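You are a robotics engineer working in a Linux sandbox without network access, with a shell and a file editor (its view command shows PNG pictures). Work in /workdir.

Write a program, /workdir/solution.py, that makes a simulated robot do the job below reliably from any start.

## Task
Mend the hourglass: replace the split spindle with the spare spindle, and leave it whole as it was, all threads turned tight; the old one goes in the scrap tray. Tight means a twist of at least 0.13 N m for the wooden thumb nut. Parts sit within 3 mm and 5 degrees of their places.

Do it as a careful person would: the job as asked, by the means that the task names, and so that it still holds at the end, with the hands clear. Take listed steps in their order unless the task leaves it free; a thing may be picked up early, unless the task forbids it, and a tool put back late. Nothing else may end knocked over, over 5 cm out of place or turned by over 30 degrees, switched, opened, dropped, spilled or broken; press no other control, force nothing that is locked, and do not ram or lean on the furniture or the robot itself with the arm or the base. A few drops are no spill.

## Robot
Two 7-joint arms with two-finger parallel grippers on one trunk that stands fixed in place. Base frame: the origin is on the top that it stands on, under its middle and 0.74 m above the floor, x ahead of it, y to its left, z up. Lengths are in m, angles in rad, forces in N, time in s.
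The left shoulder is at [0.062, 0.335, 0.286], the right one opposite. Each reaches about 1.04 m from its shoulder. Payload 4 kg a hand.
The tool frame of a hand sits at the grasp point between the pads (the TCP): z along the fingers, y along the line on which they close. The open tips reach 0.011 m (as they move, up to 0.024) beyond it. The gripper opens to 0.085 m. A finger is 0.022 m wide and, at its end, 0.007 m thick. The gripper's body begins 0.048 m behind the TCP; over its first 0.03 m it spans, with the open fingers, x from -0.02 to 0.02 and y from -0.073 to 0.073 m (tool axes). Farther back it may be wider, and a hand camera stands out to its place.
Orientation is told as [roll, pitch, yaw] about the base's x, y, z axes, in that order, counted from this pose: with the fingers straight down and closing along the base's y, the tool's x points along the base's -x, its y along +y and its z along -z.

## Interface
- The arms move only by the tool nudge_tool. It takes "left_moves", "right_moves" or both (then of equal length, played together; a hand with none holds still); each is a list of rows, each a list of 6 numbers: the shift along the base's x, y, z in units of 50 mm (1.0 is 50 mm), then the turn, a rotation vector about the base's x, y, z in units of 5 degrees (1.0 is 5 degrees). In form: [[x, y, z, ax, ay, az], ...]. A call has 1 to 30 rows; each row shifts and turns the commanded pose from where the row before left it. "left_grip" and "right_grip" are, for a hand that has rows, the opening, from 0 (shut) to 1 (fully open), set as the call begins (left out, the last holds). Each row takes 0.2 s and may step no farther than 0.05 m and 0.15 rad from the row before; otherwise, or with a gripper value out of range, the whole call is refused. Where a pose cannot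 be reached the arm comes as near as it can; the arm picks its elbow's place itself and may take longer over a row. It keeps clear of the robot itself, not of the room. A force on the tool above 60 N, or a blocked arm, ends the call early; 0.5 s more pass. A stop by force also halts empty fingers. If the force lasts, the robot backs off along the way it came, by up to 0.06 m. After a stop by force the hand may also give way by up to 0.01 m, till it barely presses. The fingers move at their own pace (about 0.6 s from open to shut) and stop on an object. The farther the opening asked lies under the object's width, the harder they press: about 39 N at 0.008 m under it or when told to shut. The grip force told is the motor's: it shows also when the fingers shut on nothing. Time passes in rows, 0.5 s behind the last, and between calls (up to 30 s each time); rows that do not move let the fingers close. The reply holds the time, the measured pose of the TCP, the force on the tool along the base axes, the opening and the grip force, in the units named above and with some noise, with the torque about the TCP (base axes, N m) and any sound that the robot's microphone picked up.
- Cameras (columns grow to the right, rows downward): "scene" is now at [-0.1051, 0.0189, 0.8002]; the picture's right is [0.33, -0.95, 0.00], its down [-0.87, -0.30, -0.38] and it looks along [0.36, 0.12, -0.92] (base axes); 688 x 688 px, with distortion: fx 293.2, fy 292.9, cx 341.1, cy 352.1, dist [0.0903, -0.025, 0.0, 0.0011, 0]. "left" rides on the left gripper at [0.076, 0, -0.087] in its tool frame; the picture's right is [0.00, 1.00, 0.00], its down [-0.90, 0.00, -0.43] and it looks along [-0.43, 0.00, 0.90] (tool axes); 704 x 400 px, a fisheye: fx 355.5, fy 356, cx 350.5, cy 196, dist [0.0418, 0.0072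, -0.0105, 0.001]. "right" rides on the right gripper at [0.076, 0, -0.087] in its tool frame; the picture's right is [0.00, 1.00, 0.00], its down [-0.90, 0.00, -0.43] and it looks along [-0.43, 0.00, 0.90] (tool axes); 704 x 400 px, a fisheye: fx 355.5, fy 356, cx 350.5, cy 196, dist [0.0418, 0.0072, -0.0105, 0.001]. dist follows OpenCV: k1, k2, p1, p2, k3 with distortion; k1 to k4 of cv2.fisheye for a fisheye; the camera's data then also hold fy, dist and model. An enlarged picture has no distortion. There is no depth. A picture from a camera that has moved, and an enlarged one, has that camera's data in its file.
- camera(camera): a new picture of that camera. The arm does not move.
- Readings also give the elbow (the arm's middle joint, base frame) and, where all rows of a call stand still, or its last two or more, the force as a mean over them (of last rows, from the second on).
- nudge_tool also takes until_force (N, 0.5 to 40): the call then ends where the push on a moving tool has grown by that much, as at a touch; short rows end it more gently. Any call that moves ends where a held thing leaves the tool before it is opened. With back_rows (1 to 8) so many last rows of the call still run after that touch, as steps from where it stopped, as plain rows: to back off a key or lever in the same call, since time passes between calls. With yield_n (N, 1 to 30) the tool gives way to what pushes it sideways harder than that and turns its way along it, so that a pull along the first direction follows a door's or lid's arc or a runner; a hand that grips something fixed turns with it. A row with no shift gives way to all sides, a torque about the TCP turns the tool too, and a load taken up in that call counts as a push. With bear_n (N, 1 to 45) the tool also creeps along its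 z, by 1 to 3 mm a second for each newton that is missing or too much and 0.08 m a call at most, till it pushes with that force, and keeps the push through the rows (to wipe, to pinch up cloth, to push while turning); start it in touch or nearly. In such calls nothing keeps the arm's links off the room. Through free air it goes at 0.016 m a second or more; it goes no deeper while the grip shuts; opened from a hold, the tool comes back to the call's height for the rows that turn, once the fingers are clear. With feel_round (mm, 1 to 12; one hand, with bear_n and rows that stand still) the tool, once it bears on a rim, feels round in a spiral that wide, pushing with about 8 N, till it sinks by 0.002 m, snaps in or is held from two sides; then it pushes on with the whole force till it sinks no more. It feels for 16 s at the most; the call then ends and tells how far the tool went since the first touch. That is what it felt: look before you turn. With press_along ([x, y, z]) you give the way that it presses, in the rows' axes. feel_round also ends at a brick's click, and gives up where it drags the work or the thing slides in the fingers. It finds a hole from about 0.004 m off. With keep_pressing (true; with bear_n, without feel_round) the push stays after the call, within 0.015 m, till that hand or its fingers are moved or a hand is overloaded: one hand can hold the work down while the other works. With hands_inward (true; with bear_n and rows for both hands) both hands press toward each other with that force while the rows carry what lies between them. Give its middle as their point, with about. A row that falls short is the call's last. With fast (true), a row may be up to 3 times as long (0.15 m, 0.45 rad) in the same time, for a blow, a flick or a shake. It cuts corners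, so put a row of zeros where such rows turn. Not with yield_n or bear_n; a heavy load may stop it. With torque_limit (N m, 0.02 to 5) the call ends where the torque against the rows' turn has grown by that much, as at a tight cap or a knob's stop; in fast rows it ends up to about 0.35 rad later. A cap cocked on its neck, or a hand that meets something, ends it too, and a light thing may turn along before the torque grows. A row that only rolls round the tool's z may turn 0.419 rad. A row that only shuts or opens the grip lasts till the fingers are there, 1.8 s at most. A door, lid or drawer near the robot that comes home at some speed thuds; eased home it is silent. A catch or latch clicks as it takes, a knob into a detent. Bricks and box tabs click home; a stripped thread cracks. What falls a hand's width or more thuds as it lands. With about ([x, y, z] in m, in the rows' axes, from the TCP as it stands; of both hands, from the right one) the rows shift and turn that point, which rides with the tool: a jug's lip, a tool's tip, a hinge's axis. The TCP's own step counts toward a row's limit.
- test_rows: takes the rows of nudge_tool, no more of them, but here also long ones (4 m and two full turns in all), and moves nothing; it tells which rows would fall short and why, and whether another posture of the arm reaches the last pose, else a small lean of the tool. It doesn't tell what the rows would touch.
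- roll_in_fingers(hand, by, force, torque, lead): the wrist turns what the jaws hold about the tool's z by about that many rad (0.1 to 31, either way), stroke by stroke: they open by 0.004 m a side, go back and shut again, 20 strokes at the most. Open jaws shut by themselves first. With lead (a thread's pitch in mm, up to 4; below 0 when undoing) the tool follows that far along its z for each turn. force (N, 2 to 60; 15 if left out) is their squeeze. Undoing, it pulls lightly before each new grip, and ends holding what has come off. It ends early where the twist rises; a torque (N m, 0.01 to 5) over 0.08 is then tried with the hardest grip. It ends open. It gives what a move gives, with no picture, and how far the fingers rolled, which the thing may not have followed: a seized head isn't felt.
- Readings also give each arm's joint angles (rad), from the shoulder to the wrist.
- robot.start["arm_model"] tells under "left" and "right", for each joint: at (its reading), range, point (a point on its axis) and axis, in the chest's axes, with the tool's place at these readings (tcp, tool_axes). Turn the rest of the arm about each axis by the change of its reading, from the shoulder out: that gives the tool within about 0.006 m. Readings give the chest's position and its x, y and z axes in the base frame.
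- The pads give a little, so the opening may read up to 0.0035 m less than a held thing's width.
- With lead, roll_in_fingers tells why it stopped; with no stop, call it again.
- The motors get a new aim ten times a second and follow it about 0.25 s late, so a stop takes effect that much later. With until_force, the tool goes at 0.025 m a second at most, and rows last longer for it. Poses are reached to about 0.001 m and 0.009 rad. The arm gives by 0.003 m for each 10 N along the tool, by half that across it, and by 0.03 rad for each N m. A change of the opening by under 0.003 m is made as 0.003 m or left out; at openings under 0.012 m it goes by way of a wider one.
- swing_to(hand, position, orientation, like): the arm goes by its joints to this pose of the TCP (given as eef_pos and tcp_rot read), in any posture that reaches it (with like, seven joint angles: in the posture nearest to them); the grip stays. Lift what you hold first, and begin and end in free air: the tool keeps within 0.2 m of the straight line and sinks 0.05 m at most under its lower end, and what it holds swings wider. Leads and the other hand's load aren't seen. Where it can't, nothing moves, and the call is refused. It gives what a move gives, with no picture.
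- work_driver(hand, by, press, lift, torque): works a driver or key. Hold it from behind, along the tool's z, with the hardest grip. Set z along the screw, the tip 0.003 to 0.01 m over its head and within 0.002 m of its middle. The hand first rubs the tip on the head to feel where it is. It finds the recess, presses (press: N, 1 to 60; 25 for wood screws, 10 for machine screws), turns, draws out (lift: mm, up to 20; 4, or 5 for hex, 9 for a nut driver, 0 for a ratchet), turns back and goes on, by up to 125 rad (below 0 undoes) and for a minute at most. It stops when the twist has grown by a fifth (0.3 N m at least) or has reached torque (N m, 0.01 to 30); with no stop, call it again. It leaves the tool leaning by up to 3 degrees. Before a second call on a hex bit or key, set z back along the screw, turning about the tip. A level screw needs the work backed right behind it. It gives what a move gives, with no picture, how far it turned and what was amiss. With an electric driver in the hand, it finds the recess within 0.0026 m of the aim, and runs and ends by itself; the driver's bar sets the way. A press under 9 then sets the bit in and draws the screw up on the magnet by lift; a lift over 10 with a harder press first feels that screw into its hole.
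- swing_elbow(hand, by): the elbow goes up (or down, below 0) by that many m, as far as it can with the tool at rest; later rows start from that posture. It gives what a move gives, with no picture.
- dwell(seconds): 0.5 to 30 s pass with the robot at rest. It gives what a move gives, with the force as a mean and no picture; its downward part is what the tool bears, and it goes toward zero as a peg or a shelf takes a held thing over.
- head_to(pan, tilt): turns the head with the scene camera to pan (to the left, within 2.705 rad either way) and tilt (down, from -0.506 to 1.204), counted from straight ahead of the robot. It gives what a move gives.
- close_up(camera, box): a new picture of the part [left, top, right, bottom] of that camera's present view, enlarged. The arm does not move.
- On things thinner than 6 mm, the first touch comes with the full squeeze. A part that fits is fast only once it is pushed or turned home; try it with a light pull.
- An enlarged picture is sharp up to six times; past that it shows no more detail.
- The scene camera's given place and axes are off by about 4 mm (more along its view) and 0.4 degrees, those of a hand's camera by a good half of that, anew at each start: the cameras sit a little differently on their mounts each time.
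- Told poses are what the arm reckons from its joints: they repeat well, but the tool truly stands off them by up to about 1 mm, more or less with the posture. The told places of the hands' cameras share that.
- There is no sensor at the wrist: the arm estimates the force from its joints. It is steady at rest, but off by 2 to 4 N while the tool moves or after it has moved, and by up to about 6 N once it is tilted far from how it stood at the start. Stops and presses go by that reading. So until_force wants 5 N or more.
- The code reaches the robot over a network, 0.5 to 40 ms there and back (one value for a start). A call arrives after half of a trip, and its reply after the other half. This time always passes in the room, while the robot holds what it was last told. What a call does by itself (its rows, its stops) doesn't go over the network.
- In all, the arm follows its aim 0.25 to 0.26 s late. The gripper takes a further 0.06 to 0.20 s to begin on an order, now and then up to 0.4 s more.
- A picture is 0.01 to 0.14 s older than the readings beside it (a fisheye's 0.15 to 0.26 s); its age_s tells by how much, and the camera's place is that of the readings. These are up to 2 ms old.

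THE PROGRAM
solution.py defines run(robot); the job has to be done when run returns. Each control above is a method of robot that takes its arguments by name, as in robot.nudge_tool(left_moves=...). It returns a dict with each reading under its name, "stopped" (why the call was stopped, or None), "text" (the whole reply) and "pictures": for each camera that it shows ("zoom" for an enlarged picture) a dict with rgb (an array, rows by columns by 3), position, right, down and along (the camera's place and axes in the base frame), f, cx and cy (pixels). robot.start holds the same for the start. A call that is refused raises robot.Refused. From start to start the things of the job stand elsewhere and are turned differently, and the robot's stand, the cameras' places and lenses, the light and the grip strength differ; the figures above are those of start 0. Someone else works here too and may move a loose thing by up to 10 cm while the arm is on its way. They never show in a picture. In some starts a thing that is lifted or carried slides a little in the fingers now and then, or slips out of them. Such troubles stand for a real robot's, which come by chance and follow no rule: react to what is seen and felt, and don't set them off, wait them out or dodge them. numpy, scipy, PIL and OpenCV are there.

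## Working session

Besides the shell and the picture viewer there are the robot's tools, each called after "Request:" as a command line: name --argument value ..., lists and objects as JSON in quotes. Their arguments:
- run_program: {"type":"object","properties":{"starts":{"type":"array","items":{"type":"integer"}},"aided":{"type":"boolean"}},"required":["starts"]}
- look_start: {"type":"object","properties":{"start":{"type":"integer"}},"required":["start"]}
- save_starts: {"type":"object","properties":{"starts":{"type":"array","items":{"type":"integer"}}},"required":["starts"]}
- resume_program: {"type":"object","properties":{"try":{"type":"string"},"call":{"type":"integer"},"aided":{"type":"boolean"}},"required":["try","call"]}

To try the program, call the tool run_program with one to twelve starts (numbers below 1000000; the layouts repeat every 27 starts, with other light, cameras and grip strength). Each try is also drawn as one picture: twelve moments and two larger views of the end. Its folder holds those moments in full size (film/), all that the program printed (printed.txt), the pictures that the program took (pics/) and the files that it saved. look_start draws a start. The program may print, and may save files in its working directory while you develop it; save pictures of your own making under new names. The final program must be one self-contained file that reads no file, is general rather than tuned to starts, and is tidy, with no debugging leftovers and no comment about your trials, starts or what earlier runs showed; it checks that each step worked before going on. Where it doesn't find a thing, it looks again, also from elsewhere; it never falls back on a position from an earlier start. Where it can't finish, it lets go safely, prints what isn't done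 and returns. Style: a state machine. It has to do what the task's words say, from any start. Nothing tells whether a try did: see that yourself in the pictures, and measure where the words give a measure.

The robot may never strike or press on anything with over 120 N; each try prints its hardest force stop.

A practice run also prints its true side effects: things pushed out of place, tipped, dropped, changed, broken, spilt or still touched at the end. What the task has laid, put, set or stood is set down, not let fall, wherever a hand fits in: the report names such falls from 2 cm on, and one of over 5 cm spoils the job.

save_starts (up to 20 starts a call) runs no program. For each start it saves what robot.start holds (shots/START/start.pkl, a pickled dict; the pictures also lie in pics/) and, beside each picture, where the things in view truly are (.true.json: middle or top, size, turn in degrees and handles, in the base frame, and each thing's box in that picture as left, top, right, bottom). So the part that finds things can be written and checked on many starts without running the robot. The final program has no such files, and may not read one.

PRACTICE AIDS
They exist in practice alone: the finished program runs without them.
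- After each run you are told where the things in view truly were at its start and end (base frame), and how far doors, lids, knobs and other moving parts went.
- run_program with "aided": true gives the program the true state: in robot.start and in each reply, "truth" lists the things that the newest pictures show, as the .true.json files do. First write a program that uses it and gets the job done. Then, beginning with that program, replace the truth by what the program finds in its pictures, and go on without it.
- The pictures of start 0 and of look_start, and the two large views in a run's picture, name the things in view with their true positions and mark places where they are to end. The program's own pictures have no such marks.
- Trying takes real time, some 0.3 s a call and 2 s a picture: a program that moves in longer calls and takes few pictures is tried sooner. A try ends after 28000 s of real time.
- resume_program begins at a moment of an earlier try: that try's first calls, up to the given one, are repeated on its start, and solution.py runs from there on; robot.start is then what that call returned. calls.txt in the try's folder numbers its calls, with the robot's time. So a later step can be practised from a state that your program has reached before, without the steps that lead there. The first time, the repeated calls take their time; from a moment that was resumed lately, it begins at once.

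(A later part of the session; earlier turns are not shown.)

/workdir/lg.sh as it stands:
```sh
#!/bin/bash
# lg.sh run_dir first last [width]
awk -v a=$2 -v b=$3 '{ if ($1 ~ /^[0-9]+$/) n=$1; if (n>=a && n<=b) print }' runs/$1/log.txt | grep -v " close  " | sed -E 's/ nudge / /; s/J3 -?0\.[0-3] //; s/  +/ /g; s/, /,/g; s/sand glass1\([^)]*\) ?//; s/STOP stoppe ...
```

Request:
run_program --starts '[99,104,87,84,101,107,103,105,93,85,97,102]' --aided true

```text
start 99: the program ran to its end; ended at 1683 s after 590 calls; force stops 0; side effects: none; picture: runs/018_start99/film.png
truly, at the start (base frame, m): hourglass base middle [0.056, -0.148, 0.086], turned 121.0 degrees; sand glass middle [0.056, -0.148, 0.087], turned 121.0 degrees; cherry spindle middle [0.015, -0.126, 0.087], turned 121.0 degrees; cherry spindle middle [0.057, -0.195, 0.087], turned 121.0 degrees; spare spindle middle [0.152, -0.14, 0.068], turned 90.0 degrees; hourglass top middle [0.056, -0.148, 0.162], turned 121.0 degrees; wooden thumb nut middle [0.015, -0.126, 0.173], turned 121.0 degrees; wooden thumb nut middle [0.057, -0.195, 0.173], turned 121.0 degrees; wooden thumb nut middle [0.096, -0.124, 0.173], turned 121.0 degrees; split spindle middle [0.096, -0.124, 0.087], turned 121.0 degrees; scrap tray top [0.194, 0.045, 0.004], turned 148.0 degrees; red segment middle [0.257, -0.48, 0.011], turned 175.0 degrees; pale segment middle [0.257, -0.55, 0.011], turned -157.0 degrees; pale segment middle [0.257, -0.41, 0.011], turned 172.0 degrees; dark segment middle [0.187, -0.48, 0.011], turned 171.0 degrees; pale segment middle [0.187, -0.41, 0.011], turned 173.0 degrees
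truly, at the end (base frame, m): hourglass base middle [0.055, -0.146, 0.086], turned 121.0 degrees; sand glass middle [0.055, -0.147, 0.087], turned 121.0 degrees; cherry spindle middle [0.013, -0.124, 0.087], turned 130.0 degrees; cherry spindle middle [0.056, -0.193, 0.087], turned 121.0 degrees; spare spindle middle [0.095, -0.122, 0.087], turned -49.0 degrees; hourglass top middle [0.055, -0.146, 0.162], turned 121.0 degrees; wooden thumb nut middle [0.014, -0.124, 0.173], turned 161.0 degrees; wooden thumb nut middle [0.056, -0.193, 0.173], turned -153.0 degrees; wooden thumb nut middle [0.095, -0.122, 0.173], turned 169.0 degrees; split spindle middle [0.206, 0.04, 0.011], turned -123.0 degrees; scrap tray top [0.192, 0.047, 0.004], turned 148.0 degrees; pale segment middle [0.257, -0.41, 0.011], turned 172.0 degrees
The hourglass is mended.
end t1683 w4034 n590

start 104: the program ran to its end; ended at 1577 s after 512 calls; force stops 0; side effects: none; picture: runs/018_start104/film.png
truly, at the start (base frame, m): hourglass base middle [0.082, -0.147, 0.086], turned 67.0 degrees; sand glass middle [0.082, -0.147, 0.087], turned 67.0 degrees; cherry spindle middle [0.076, -0.1, 0.087], turned 67.0 degrees; cherry spindle middle [0.044, -0.175, 0.087], turned 67.0 degrees; spare spindle middle [0.152, -0.24, 0.068], turned 90.0 degrees; hourglass top middle [0.082, -0.147, 0.162], turned 67.0 degrees; wooden thumb nut middle [0.076, -0.1, 0.173], turned 67.0 degrees; wooden thumb nut middle [0.044, -0.175, 0.173], turned 67.0 degrees; wooden thumb nut middle [0.125, -0.165, 0.173], turned 67.0 degrees; split spindle middle [0.125, -0.165, 0.087], turned 67.0 degrees; scrap tray top [0.185, 0.033, 0.004], turned 153.0 degrees; pale segment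 middle [0.257, -0.51, 0.011], turned 172.0 degrees; red segment middle [0.257, -0.58, 0.011], turned 175.0 degrees; pale segment middle [0.187, -0.51, 0.011], turned 173.0 degrees; pale segment middle [0.257, -0.65, 0.011], turned -157.0 degrees; dark segment middle [0.187, -0.58, 0.011], turned 171.0 degrees
truly, at the end (base frame, m): hourglass base middle [0.081, -0.147, 0.086], turned 67.0 degrees; sand glass middle [0.081, -0.146, 0.087], turned 67.0 degrees; cherry spindle middle [0.075, -0.1, 0.087], turned 67.0 degrees; cherry spindle middle [0.043, -0.175, 0.087], turned 71.0 degrees; spare spindle middle [0.124, -0.165, 0.087], turned -104.0 degrees; hourglass top middle [0.081, -0.146, 0.162], turned 67.0 degrees; wooden thumb nut middle [0.075, -0.1, 0.173], turned 97.0 degrees; wooden thumb nut middle [0.044, -0.175, 0.173], turned 30.0 degrees; wooden thumb nut middle [0.124, -0.165, 0.173], turned -104.0 degrees; split spindle middle [0.194, 0.031, 0.011], turned -117.0 degrees; scrap tray top [0.182, 0.035, 0.004], turned 153.0 degrees
The hourglass is mended.
end t1577 w3757 n512

start 87: the program ran to its end; ended at 1601 s after 563 calls; force stops 0; side effects: none; picture: runs/018_start87/film.png
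truly, at the start (base frame, m): hourglass base middle [0.205, -0.22, 0.086], turned 45.0 degrees; sand glass middle [0.205, -0.22, 0.087], turned 45.0 degrees; cherry spindle middle [0.217, -0.175, 0.087], turned 45.0 degrees; cherry spindle middle [0.16, -0.232, 0.087], turned 45.0 degrees; spare spindle middle [0.102, -0.19, 0.068], turned 90.0 degrees; hourglass top middle [0.205, -0.22, 0.162], turned 45.0 degrees; wooden thumb nut middle [0.217, -0.175, 0.173], turned 45.0 degrees; wooden thumb nut middle [0.16, -0.232, 0.173], turned 45.0 degrees; wooden thumb nut middle [0.238, -0.253, 0.173], turned 45.0 degrees; split spindle middle [0.238, -0.253, 0.087], turned 45.0 degrees; scrap tray top [0.187, -0.02, 0.004], turned -95.0 degrees; pale segment middle [0.207, -0.6, 0.011], turned -157.0 degrees; red segment middle [0.207, -0.53, 0.011], turned 175.0 degrees; pale segment middle [0.207, -0.46, 0.011], turned 172.0 degrees; dark segment middle [0.137, -0.53, 0.011], turned 171.0 degrees
truly, at the end (base frame, m): hourglass base middle [0.218, -0.212, 0.086], turned 47.0 degrees; sand glass middle [0.218, -0.211, 0.087], turned 46.0 degrees; cherry spindle middle [0.229, -0.166, 0.087], turned 47.0 degrees; cherry spindle middle [0.173, -0.225, 0.087], turned 46.0 degrees; spare spindle middle [0.252, -0.244, 0.087], turned 34.0 degrees; hourglass top middle [0.218, -0.211, 0.162], turned 47.0 degrees; wooden thumb nut middle [0.229, -0.166, 0.173], turned 40.0 degrees; wooden thumb nut middle [0.173, -0.225, 0.173], turned 86.0 degrees; wooden thumb nut middle [0.252, -0.244, 0.173], turned -117.0 degrees; split spindle middle [0.184, -0.007, 0.011], turned 177.0 degrees; scrap tray top [0.187, -0.026, 0.004], turned -95.0 degrees
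The hourglass is mended.
end t1601 w3937 n563

start 84: the program ran to its end; ended at 1581 s after 548 calls; force stops 0; side effects: none; picture: runs/018_start84/film.png
truly, at the start (base frame, m): hourglass base middle [0.177, -0.008, 0.086], turned -122.0 degrees; sand glass middle [0.177, -0.008, 0.087], turned -122.0 degrees; cherry spindle middle [0.175, -0.055, 0.087], turned -122.0 degrees; cherry spindle middle [0.218, 0.014, 0.087], turned -122.0 degrees; spare spindle middle [0.098, 0.14, 0.068], turned -90.0 degrees; hourglass top middle [0.177, -0.008, 0.162], turned -122.0 degrees; wooden thumb nut middle [0.175, -0.055, 0.173], turned -122.0 degrees; wooden thumb nut middle [0.218, 0.014, 0.173], turned -122.0 degrees; wooden thumb nut middle [0.137, 0.017, 0.173], turned -122.0 degrees; split spindle middle [0.137, 0.017, 0.087], turned -122.0 degrees; scrap tray top [0.108, -0.21, 0.004], turned 0.0 degrees; hourglass leaflet middle [0.397, -0.102, 0.133], turned -84.0 degrees
truly, at the end (base frame, m): hourglass base middle [0.187, -0.003, 0.086], turned -122.0 degrees; sand glass middle [0.187, -0.003, 0.087], turned -123.0 degrees; cherry spindle middle [0.186, -0.05, 0.087], turned -112.0 degrees; cherry spindle middle [0.229, 0.019, 0.087], turned -123.0 degrees; spare spindle middle [0.148, 0.022, 0.087], turned 93.0 degrees; hourglass top middle [0.187, -0.003, 0.162], turned -122.0 degrees; wooden thumb nut middle [0.185, -0.05, 0.173], turned -72.0 degrees; wooden thumb nut middle [0.229, 0.019, 0.173], turned -17.0 degrees; wooden thumb nut middle [0.147, 0.022, 0.173], turned -101.0 degrees; split spindle middle [0.121, -0.206, 0.011], turned 90.0 degrees; scrap tray top [0.105, -0.21, 0.004], turned 0.0 degrees
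The hourglass is mended.
end t1581 w3802 n548

start 101: the program ran to its end; ended at 1511 s after 501 calls; force stops 0; side effects: none; picture: runs/018_start101/film.png
truly, at the start (base frame, m): hourglass base middle [0.163, 0.134, 0.086], turned -83.0 degrees; sand glass middle [0.163, 0.134, 0.087], turned -83.0 degrees; cherry spindle middle [0.192, 0.096, 0.087], turned -83.0 degrees; cherry spindle middle [0.181, 0.177, 0.087], turned -83.0 degrees; spare spindle middle [0.048, 0.19, 0.068], turned -90.0 degrees; hourglass top middle [0.163, 0.134, 0.162], turned -83.0 degrees; wooden thumb nut middle [0.192, 0.096, 0.173], turned -83.0 degrees; wooden thumb nut middle [0.181, 0.177, 0.173], turned -83.0 degrees; wooden thumb nut middle [0.117, 0.128, 0.173], turned -83.0 degrees; split spindle middle [0.117, 0.128, 0.087], turned -83.0 degrees; scrap tray top [0.058, -0.16, 0.004], turned 0.0 degrees; hourglass leaflet middle [0.411, -0.112, 0.133], turned -85.0 degrees
truly, at the end (base frame, m): hourglass base middle [0.164, 0.128, 0.086], turned -83.0 degrees; sand glass middle [0.164, 0.128, 0.087], turned -83.0 degrees; cherry spindle middle [0.193, 0.09, 0.087], turned -77.0 degrees; cherry spindle middle [0.183, 0.171, 0.087], turned -83.0 degrees; spare spindle middle [0.118, 0.123, 0.087], turned 130.0 degrees; hourglass top middle [0.164, 0.128, 0.162], turned -83.0 degrees; wooden thumb nut middle [0.193, 0.09, 0.173], turned -32.0 degrees; wooden thumb nut middle [0.183, 0.171, 0.173], turned -21.0 degrees; wooden thumb nut middle [0.118, 0.123, 0.173], turned 127.0 degrees; split spindle middle [0.068, -0.158, 0.011], turned 90.0 degrees; scrap tray top [0.055, -0.16, 0.004], turned 0.0 degrees
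The hourglass is mended.
end t1510 w3686 n501

start 107: the program ran to its end; ended at 1563 s after 527 calls; force stops 0; side effects: none; picture: runs/018_start107/film.png
truly, at the start (base frame, m): hourglass base middle [0.15, -0.106, 0.086], turned 101.0 degrees; sand glass middle [0.15, -0.106, 0.087], turned 101.0 degrees; cherry spindle middle [0.119, -0.07, 0.087], turned 101.0 degrees; cherry spindle middle [0.135, -0.15, 0.087], turned 101.0 degrees; spare spindle middle [0.052, -0.19, 0.068], turned 90.0 degrees; hourglass top middle [0.15, -0.106, 0.162], turned 101.0 degrees; wooden thumb nut middle [0.119, -0.07, 0.173], turned 101.0 degrees; wooden thumb nut middle [0.135, -0.15, 0.173], turned 101.0 degrees; wooden thumb nut middle [0.196, -0.097, 0.173], turned 101.0 degrees; split spindle middle [0.196, -0.097, 0.087], turned 101.0 degrees; scrap tray top [0.042, 0.16, 0.004], turned 180.0 degrees; pale segment middle [0.157, -0.46, 0.011], turned 172.0 degrees; red segment middle [0.157, -0.53, 0.011], turned 175.0 degrees
truly, at the end (base frame, m): hourglass base middle [0.158, -0.095, 0.086], turned 101.0 degrees; sand glass middle [0.158, -0.095, 0.087], turned 101.0 degrees; cherry spindle middle [0.127, -0.06, 0.087], turned 101.0 degrees; cherry spindle middle [0.143, -0.14, 0.087], turned 111.0 degrees; spare spindle middle [0.204, -0.087, 0.087], turned -114.0 degrees; hourglass top middle [0.157, -0.096, 0.162], turned 101.0 degrees; wooden thumb nut middle [0.127, -0.06, 0.173], turned 8.0 degrees; wooden thumb nut middle [0.142, -0.14, 0.173], turned 176.0 degrees; wooden thumb nut middle [0.204, -0.086, 0.173], turned -79.0 degrees; split spindle middle [0.052, 0.159, 0.011], turned -90.0 degrees; scrap tray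 top [0.039, 0.16, 0.004], turned 180.0 degrees
The hourglass is mended.
end t1563 w3775 n527

start 103: the program ran to its end; ended at 1539 s after 533 calls; force stops 0; side effects: none; picture: runs/018_start103/film.png
truly, at the start (base frame, m): hourglass base middle [0.233, -0.032, 0.086], turned 99.0 degrees; sand glass middle [0.233, -0.032, 0.087], turned 99.0 degrees; cherry spindle middle [0.203, 0.004, 0.087], turned 99.0 degrees; cherry spindle middle [0.216, -0.076, 0.087], turned 99.0 degrees; spare spindle middle [0.152, -0.19, 0.068], turned 90.0 degrees; hourglass top middle [0.233, -0.032, 0.162], turned 99.0 degrees; wooden thumb nut middle [0.203, 0.004, 0.173], turned 99.0 degrees; wooden thumb nut middle [0.216, -0.076, 0.173], turned 99.0 degrees; wooden thumb nut middle [0.279, -0.024, 0.173], turned 99.0 degrees; split spindle middle [0.279, -0.024, 0.087], turned 99.0 degrees; scrap tray top [0.142, 0.16, 0.004], turned 180.0 degrees; scrap tray middle [0.142, 0.16, 0.015], turned 180.0 degrees
truly, at the end (base frame, m): hourglass base middle [0.225, -0.035, 0.086], turned 100.0 degrees; sand glass middle [0.225, -0.035, 0.087], turned 100.0 degrees; cherry spindle middle [0.195, 0.002, 0.087], turned 94.0 degrees; cherry spindle middle [0.208, -0.079, 0.087], turned 100.0 degrees; spare spindle middle [0.271, -0.027, 0.087], turned 90.0 degrees; hourglass top middle [0.225, -0.035, 0.162], turned 100.0 degrees; wooden thumb nut middle [0.195, 0.001, 0.173], turned 147.0 degrees; wooden thumb nut middle [0.209, -0.079, 0.173], turned -50.0 degrees; wooden thumb nut middle [0.271, -0.027, 0.173], turned -76.0 degrees; split spindle middle [0.154, 0.162, 0.011], turned 90.0 degrees; scrap tray top [0.139, 0.16, 0.004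], turned 180.0 degrees; pale segment middle [0.257, -0.46, 0.011], turned 172.0 degrees
Could not put the top back: the left arm was stopped (stopped in row 7 (left hand): the held thing left the tool; the commanded pose is now the measured one).
The hourglass is mended.
end t1538 w3683 n533

start 105: the program ran to its end; ended at 1602 s after 571 calls; force stops 0; side effects: none; picture: runs/018_start105/film.png
truly, at the start (base frame, m): hourglass base middle [0.137, -0.049, 0.086], turned -92.0 degrees; sand glass middle [0.137, -0.049, 0.087], turned -92.0 degrees; cherry spindle middle [0.16, -0.09, 0.087], turned -92.0 degrees; cherry spindle middle [0.162, -0.008, 0.087], turned -92.0 degrees; spare spindle middle [0.098, 0.14, 0.068], turned -90.0 degrees; hourglass top middle [0.137, -0.049, 0.162], turned -92.0 degrees; wooden thumb nut middle [0.16, -0.09, 0.173], turned -92.0 degrees; wooden thumb nut middle [0.162, -0.008, 0.173], turned -92.0 degrees; wooden thumb nut middle [0.09, -0.047, 0.173], turned -92.0 degrees; split spindle middle [0.09, -0.047, 0.087], turned -92.0 degrees; scrap tray top [0.108, -0.21, 0.004], turned 0.0 degrees; hourglass leaflet middle [0.446, -0.113, 0.133], turned -102.0 degrees
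truly, at the end (base frame, m): hourglass base middle [0.126, -0.047, 0.086], turned -91.0 degrees; sand glass middle [0.127, -0.046, 0.087], turned -92.0 degrees; cherry spindle middle [0.149, -0.088, 0.087], turned -80.0 degrees; cherry spindle middle [0.151, -0.007, 0.087], turned -92.0 degrees; spare spindle middle [0.079, -0.045, 0.087], turned 126.0 degrees; hourglass top middle [0.126, -0.047, 0.162], turned -91.0 degrees; wooden thumb nut middle [0.149, -0.088, 0.173], turned -70.0 degrees; wooden thumb nut middle [0.151, -0.006, 0.173], turned 40.0 degrees; wooden thumb nut middle [0.079, -0.045, 0.173], turned -98.0 degrees; split spindle middle [0.117, -0.21, 0.011], turned 90.0 degrees; scrap tray top [0.105, -0.21, 0.004], turned 0.0 degrees
The hourglass is mended.
end t1602 w3906 n571

start 93: the program ran to its end; ended at 1542 s after 505 calls; force stops 0; side effects: none; picture: runs/018_start93/film.png
truly, at the start (base frame, m): hourglass base middle [0.165, -0.075, 0.086], turned -84.0 degrees; sand glass middle [0.165, -0.075, 0.087], turned -84.0 degrees; cherry spindle middle [0.193, -0.113, 0.087], turned -84.0 degrees; cherry spindle middle [0.185, -0.032, 0.087], turned -84.0 degrees; spare spindle middle [0.098, 0.14, 0.068], turned -90.0 degrees; hourglass top middle [0.165, -0.075, 0.162], turned -84.0 degrees; wooden thumb nut middle [0.193, -0.113, 0.173], turned -84.0 degrees; wooden thumb nut middle [0.185, -0.032, 0.173], turned -84.0 degrees; wooden thumb nut middle [0.119, -0.08, 0.173], turned -84.0 degrees; split spindle middle [0.119, -0.08, 0.087], turned -84.0 degrees; scrap tray top [0.108, -0.21, 0.004], turned 0.0 degrees; hourglass leaflet middle [0.41, -0.195, 0.133], turned -102.0 degrees
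truly, at the end (base frame, m): hourglass base middle [0.153, -0.078, 0.086], turned -84.0 degrees; sand glass middle [0.153, -0.078, 0.087], turned -84.0 degrees; cherry spindle middle [0.18, -0.116, 0.087], turned -84.0 degrees; cherry spindle middle [0.172, -0.035, 0.087], turned -85.0 degrees; spare spindle middle [0.106, -0.082, 0.087], turned -86.0 degrees; hourglass top middle [0.153, -0.078, 0.162], turned -85.0 degrees; wooden thumb nut middle [0.18, -0.116, 0.173], turned 97.0 degrees; wooden thumb nut middle [0.172, -0.035, 0.173], turned 103.0 degrees; wooden thumb nut middle [0.106, -0.082, 0.173], turned 2.0 degrees; split spindle middle [0.119, -0.209, 0.011], turned -90.0 degrees; scrap tray top [0.106, -0.21, 0.004], turned 0.0 degrees; hourglass leaflet middle [0.41, -0.195, 0.133], turned -102.0 degrees
The hourglass is mended.
end t1542 w3737 n505

start 85: the program ran to its end; ended at 1631 s after 551 calls; force stops 0; side effects: none; picture: runs/018_start85/film.png
truly, at the start (base frame, m): hourglass base middle [0.148, 0.014, 0.086], turned -120.0 degrees; sand glass middle [0.148, 0.014, 0.087], turned -120.0 degrees; cherry spindle middle [0.148, -0.033, 0.087], turned -120.0 degrees; cherry spindle middle [0.188, 0.038, 0.087], turned -120.0 degrees; spare spindle middle [0.048, 0.19, 0.068], turned -90.0 degrees; hourglass top middle [0.148, 0.014, 0.162], turned -120.0 degrees; wooden thumb nut middle [0.148, -0.033, 0.173], turned -120.0 degrees; wooden thumb nut middle [0.188, 0.038, 0.173], turned -120.0 degrees; wooden thumb nut middle [0.107, 0.037, 0.173], turned -120.0 degrees; split spindle middle [0.107, 0.037, 0.087], turned -120.0 degrees; scrap tray top [0.058, -0.16, 0.004], turned 0.0 degrees; hourglass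 leaflet middle [0.368, -0.178, 0.133], turned -88.0 degrees
truly, at the end (base frame, m): hourglass base middle [0.144, 0.012, 0.086], turned -119.0 degrees; sand glass middle [0.145, 0.011, 0.087], turned -119.0 degrees; cherry spindle middle [0.146, -0.035, 0.087], turned -107.0 degrees; cherry spindle middle [0.185, 0.036, 0.087], turned -119.0 degrees; spare spindle middle [0.103, 0.034, 0.087], turned 26.0 degrees; hourglass top middle [0.145, 0.012, 0.162], turned -119.0 degrees; wooden thumb nut middle [0.146, -0.035, 0.173], turned -92.0 degrees; wooden thumb nut middle [0.185, 0.036, 0.173], turned 55.0 degrees; wooden thumb nut middle [0.103, 0.034, 0.173], turned -180.0 degrees; split spindle middle [0.07, -0.153, 0.011], turned 90.0 degrees; scrap tray top [0.05, -0.16, 0.004], turned 0.0 degrees; hourglass leaflet middle [0.368, -0.178, 0.133], turned -88.0 degrees
The hourglass is mended.
end t1631 w3894 n551

start 97: the program ran to its end; ended at 907 s after 329 calls; force stops 0; side effects: none; picture: runs/018_start97/film.png
truly, at the start (base frame, m): hourglass base middle [0.197, -0.016, 0.086], turned 65.0 degrees; sand glass middle [0.197, -0.016, 0.087], turned 65.0 degrees; cherry spindle middle [0.193, 0.031, 0.087], turned 65.0 degrees; cherry spindle middle [0.158, -0.043, 0.087], turned 65.0 degrees; spare spindle middle [0.102, -0.14, 0.068], turned 90.0 degrees; hourglass top middle [0.197, -0.016, 0.162], turned 65.0 degrees; wooden thumb nut middle [0.193, 0.031, 0.173], turned 65.0 degrees; wooden thumb nut middle [0.158, -0.043, 0.173], turned 65.0 degrees; wooden thumb nut middle [0.24, -0.036, 0.173], turned 65.0 degrees; split spindle middle [0.24, -0.036, 0.087], turned 65.0 degrees; scrap tray top [0.092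, 0.21, 0.004], turned 180.0 degrees
truly, at the end (base frame, m): hourglass base middle [0.196, -0.018, 0.086], turned 65.0 degrees; sand glass middle [0.196, -0.018, 0.087], turned 65.0 degrees; cherry spindle middle [0.193, 0.029, 0.087], turned 67.0 degrees; cherry spindle middle [0.158, -0.045, 0.087], turned 65.0 degrees; spare spindle middle [0.239, -0.039, 0.087], turned 93.0 degrees; hourglass top middle [0.196, -0.018, 0.163], turned 65.0 degrees; wooden thumb nut middle [0.234, 0.113, 0.011], turned -80.0 degrees; wooden thumb nut middle [0.029, -0.1, 0.011], turned 131.0 degrees; wooden thumb nut middle [0.198, -0.133, 0.011], turned -105.0 degrees; split spindle middle [0.102, 0.212, 0.011], turned 90.0 degrees; scrap tray top [0.089, 0.21, 0.004], turned 180.0 degrees
Could not set a nut on its rod: the nut is not where it was.
Could not set a nut on its rod: neither hand has room for it.
Could not set a nut on its rod: neither hand has room for it.
Could not set a nut on its rod: neither hand has room for it.
Could not set a nut on its rod: neither hand has room for it.
Could not set a nut on its rod: neither hand has room for it.
Could not set a nut on its rod: neither hand has room for it.
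Not done: set a nut on its rod; set a nut on its rod; set a nut on its rod; screw a nut tight; screw a nut tight; screw a nut tight; turn the hourglass back to how it stood; check the hourglass.
end t907 w2072 n329

start 102: the program ran to its end; ended at 1651 s after 553 calls; force stops 0; side effects: none; picture: runs/018_start102/film.png
truly, at the start (base frame, m): hourglass base middle [0.163, 0.043, 0.086], turned -34.0 degrees; sand glass middle [0.163, 0.043, 0.087], turned -34.0 degrees; cherry spindle middle [0.21, 0.039, 0.087], turned -34.0 degrees; cherry spindle middle [0.142, 0.085, 0.087], turned -34.0 degrees; spare spindle middle [0.048, 0.19, 0.068], turned -90.0 degrees; hourglass top middle [0.163, 0.043, 0.162], turned -34.0 degrees; wooden thumb nut middle [0.21, 0.039, 0.173], turned -34.0 degrees; wooden thumb nut middle [0.142, 0.085, 0.173], turned -34.0 degrees; wooden thumb nut middle [0.136, 0.004, 0.173], turned -34.0 degrees; split spindle middle [0.136, 0.004, 0.087], turned -34.0 degrees; scrap tray top [0.058, -0.16, 0.004], turned 0.0 degrees; hourglass leaflet middle [0.403, -0.125, 0.133], turned -85.0 degrees
truly, at the end (base frame, m): hourglass base middle [0.164, 0.041, 0.086], turned -37.0 degrees; sand glass middle [0.164, 0.042, 0.087], turned -37.0 degrees; cherry spindle middle [0.21, 0.036, 0.087], turned -37.0 degrees; cherry spindle middle [0.145, 0.085, 0.087], turned -37.0 degrees; spare spindle middle [0.136, 0.004, 0.087], turned -172.0 degrees; hourglass top middle [0.164, 0.042, 0.162], turned -37.0 degrees; wooden thumb nut middle [0.21, 0.036, 0.173], turned 114.0 degrees; wooden thumb nut middle [0.145, 0.085, 0.173], turned 10.0 degrees; wooden thumb nut middle [0.135, 0.004, 0.173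], turned -78.0 degrees; split spindle middle [0.072, -0.163, 0.011], turned 73.0 degrees; scrap tray top [0.057, -0.16, 0.004], turned 0.0 degrees
The hourglass is mended.
end t1651 w3832 n553
```

```bash
cd /workdir; cp -r src src_v3; ./lg.sh 018_start97 283 308 170 | grep -v "^[0-9]* [lr] n1 " | sed -E 's/(pale|red|dark) segment[0-9]\([^)]*\) ?//g'; grep -o "nut[123]([^)]*,11 [^)]*)" runs/018_start97/log.txt | uniq | tr '\n' ' '
```

```text
 ~ find_hourglass 0.9 [194.5,-18.7,-446.7]
 ~ match_outlines [0.8 0.92 0.72] 
 > see_hourglass [194.4,-18.4,-448.0]
== set_nut 284 t864
285 l n6 [194.5,-17.7,350.6] r[99.1] F[-0.9,1.4,-1.0] Tz-0.04 g85.1/0
286 swing l n0 [258.4,-151.3,349.8] r[112.2] F[-0.8,-0.3,0.3] Tz-0.04 g85.1/0
287 l n13 [258.2,-150.2,61.7] r[112.2] F[-0.7,0.2,-0.6] Tz0.02 g34.4/0 | nut3(198,-133,11 y-105 t0)
 ~ match_outlines [0.12] 
290 l n2 [254.4,-140.7,74.0] r[112.2] F[-0.9,-1.6,0.2] Tz0.01 g34.4/0
 ~ match_outlines [0.17] 
293 l n2 [262.0,-157.7,91.7] r[112.2] F[-0.8,0.3,-1.2] Tz0.08 g34.4/0
 ~ match_outlines [0.19] 
!! set_nut the nut is not where it was
== recover 295 t876
297 l n10 [261.6,-157.4,350.6] r[112.2] F[-0.4,-0.7,0.1] Tz0.07 g34.4/0
== survey 298 t880
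299 swing l n0 [330.1,399.5,450.0] r[91.1] F[0.1,-0.5,0.7] Tz-0.07 g34.4/0
300 head_
301 camer
 ~ find_hourglass 0.09 [196.9,-18.9,-448.0]
 ~ find_tray 0.89 [91.0,206.5,0.0]
 ~ find_lying_nut 0.44 [235.4,111.9]
 ~ find_lying_nut 0.5 [32.9,-101.1]
 ~ find_lying_nut 0.52 [201.5,-134.1]
== set_nut 302 t888
!! set_nut neither hand has room for it
== recover 302 t888
== survey 304 t890
305 head_
306 camer
 ~ find_hourglass 0.1 [196.9,-18.9,-448.0]
 ~ find_tray 0.89 [91.0,206.5,0.0]
 ~ find_lying_nut 0.42 [235.4,111.9]
 ~ find_lying_nut 0.5 [32.9,-101.1]
 ~ find_lying_nut 0.53 [201.5,-134.1]
== set_nut 307 t891
!! set_nut neither hand has room for it
== recover 307 t891
nut1(234,113,11 y-80 t0) nut2(29,-100,11 y131 t0) nut3(258,-150,11 y-105 t0) nut3(198,-133,11 y-105 t0) 
```

```bash
cd /workdir; ls; wc -l src/*
```

```text
__pycache__
allmock.sh
build.sh
dbg.py
dev.py
ed.py
gaps.py
k.py
ld.py
lg.sh
lib0.py
mock.py
mont.py
mounts.pkl
nuts.py
pics
runs
sh.py
shots
solution.py
src
src_v1
src_v2
src_v3
start0
survey.py
t.py
t1.py
t10.py
t2.py
t3.py
t4.py
t5.py
t6.py
t7.py
t8.py
t9.py
t9b.py
v1.py
v2.py
v3.py
v4.py
v5.py
v6.py
v7.py
v8.py
v9.py
w1.py
   49 src/a_head.py
  101 src/b_view.py
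  145 src/c_find.py
  166 src/d_fit.py
  242 src/e_space.py
  225 src/f_plan.py
  206 src/g_arm.py
  620 src/h_job.py
 1754 total
```

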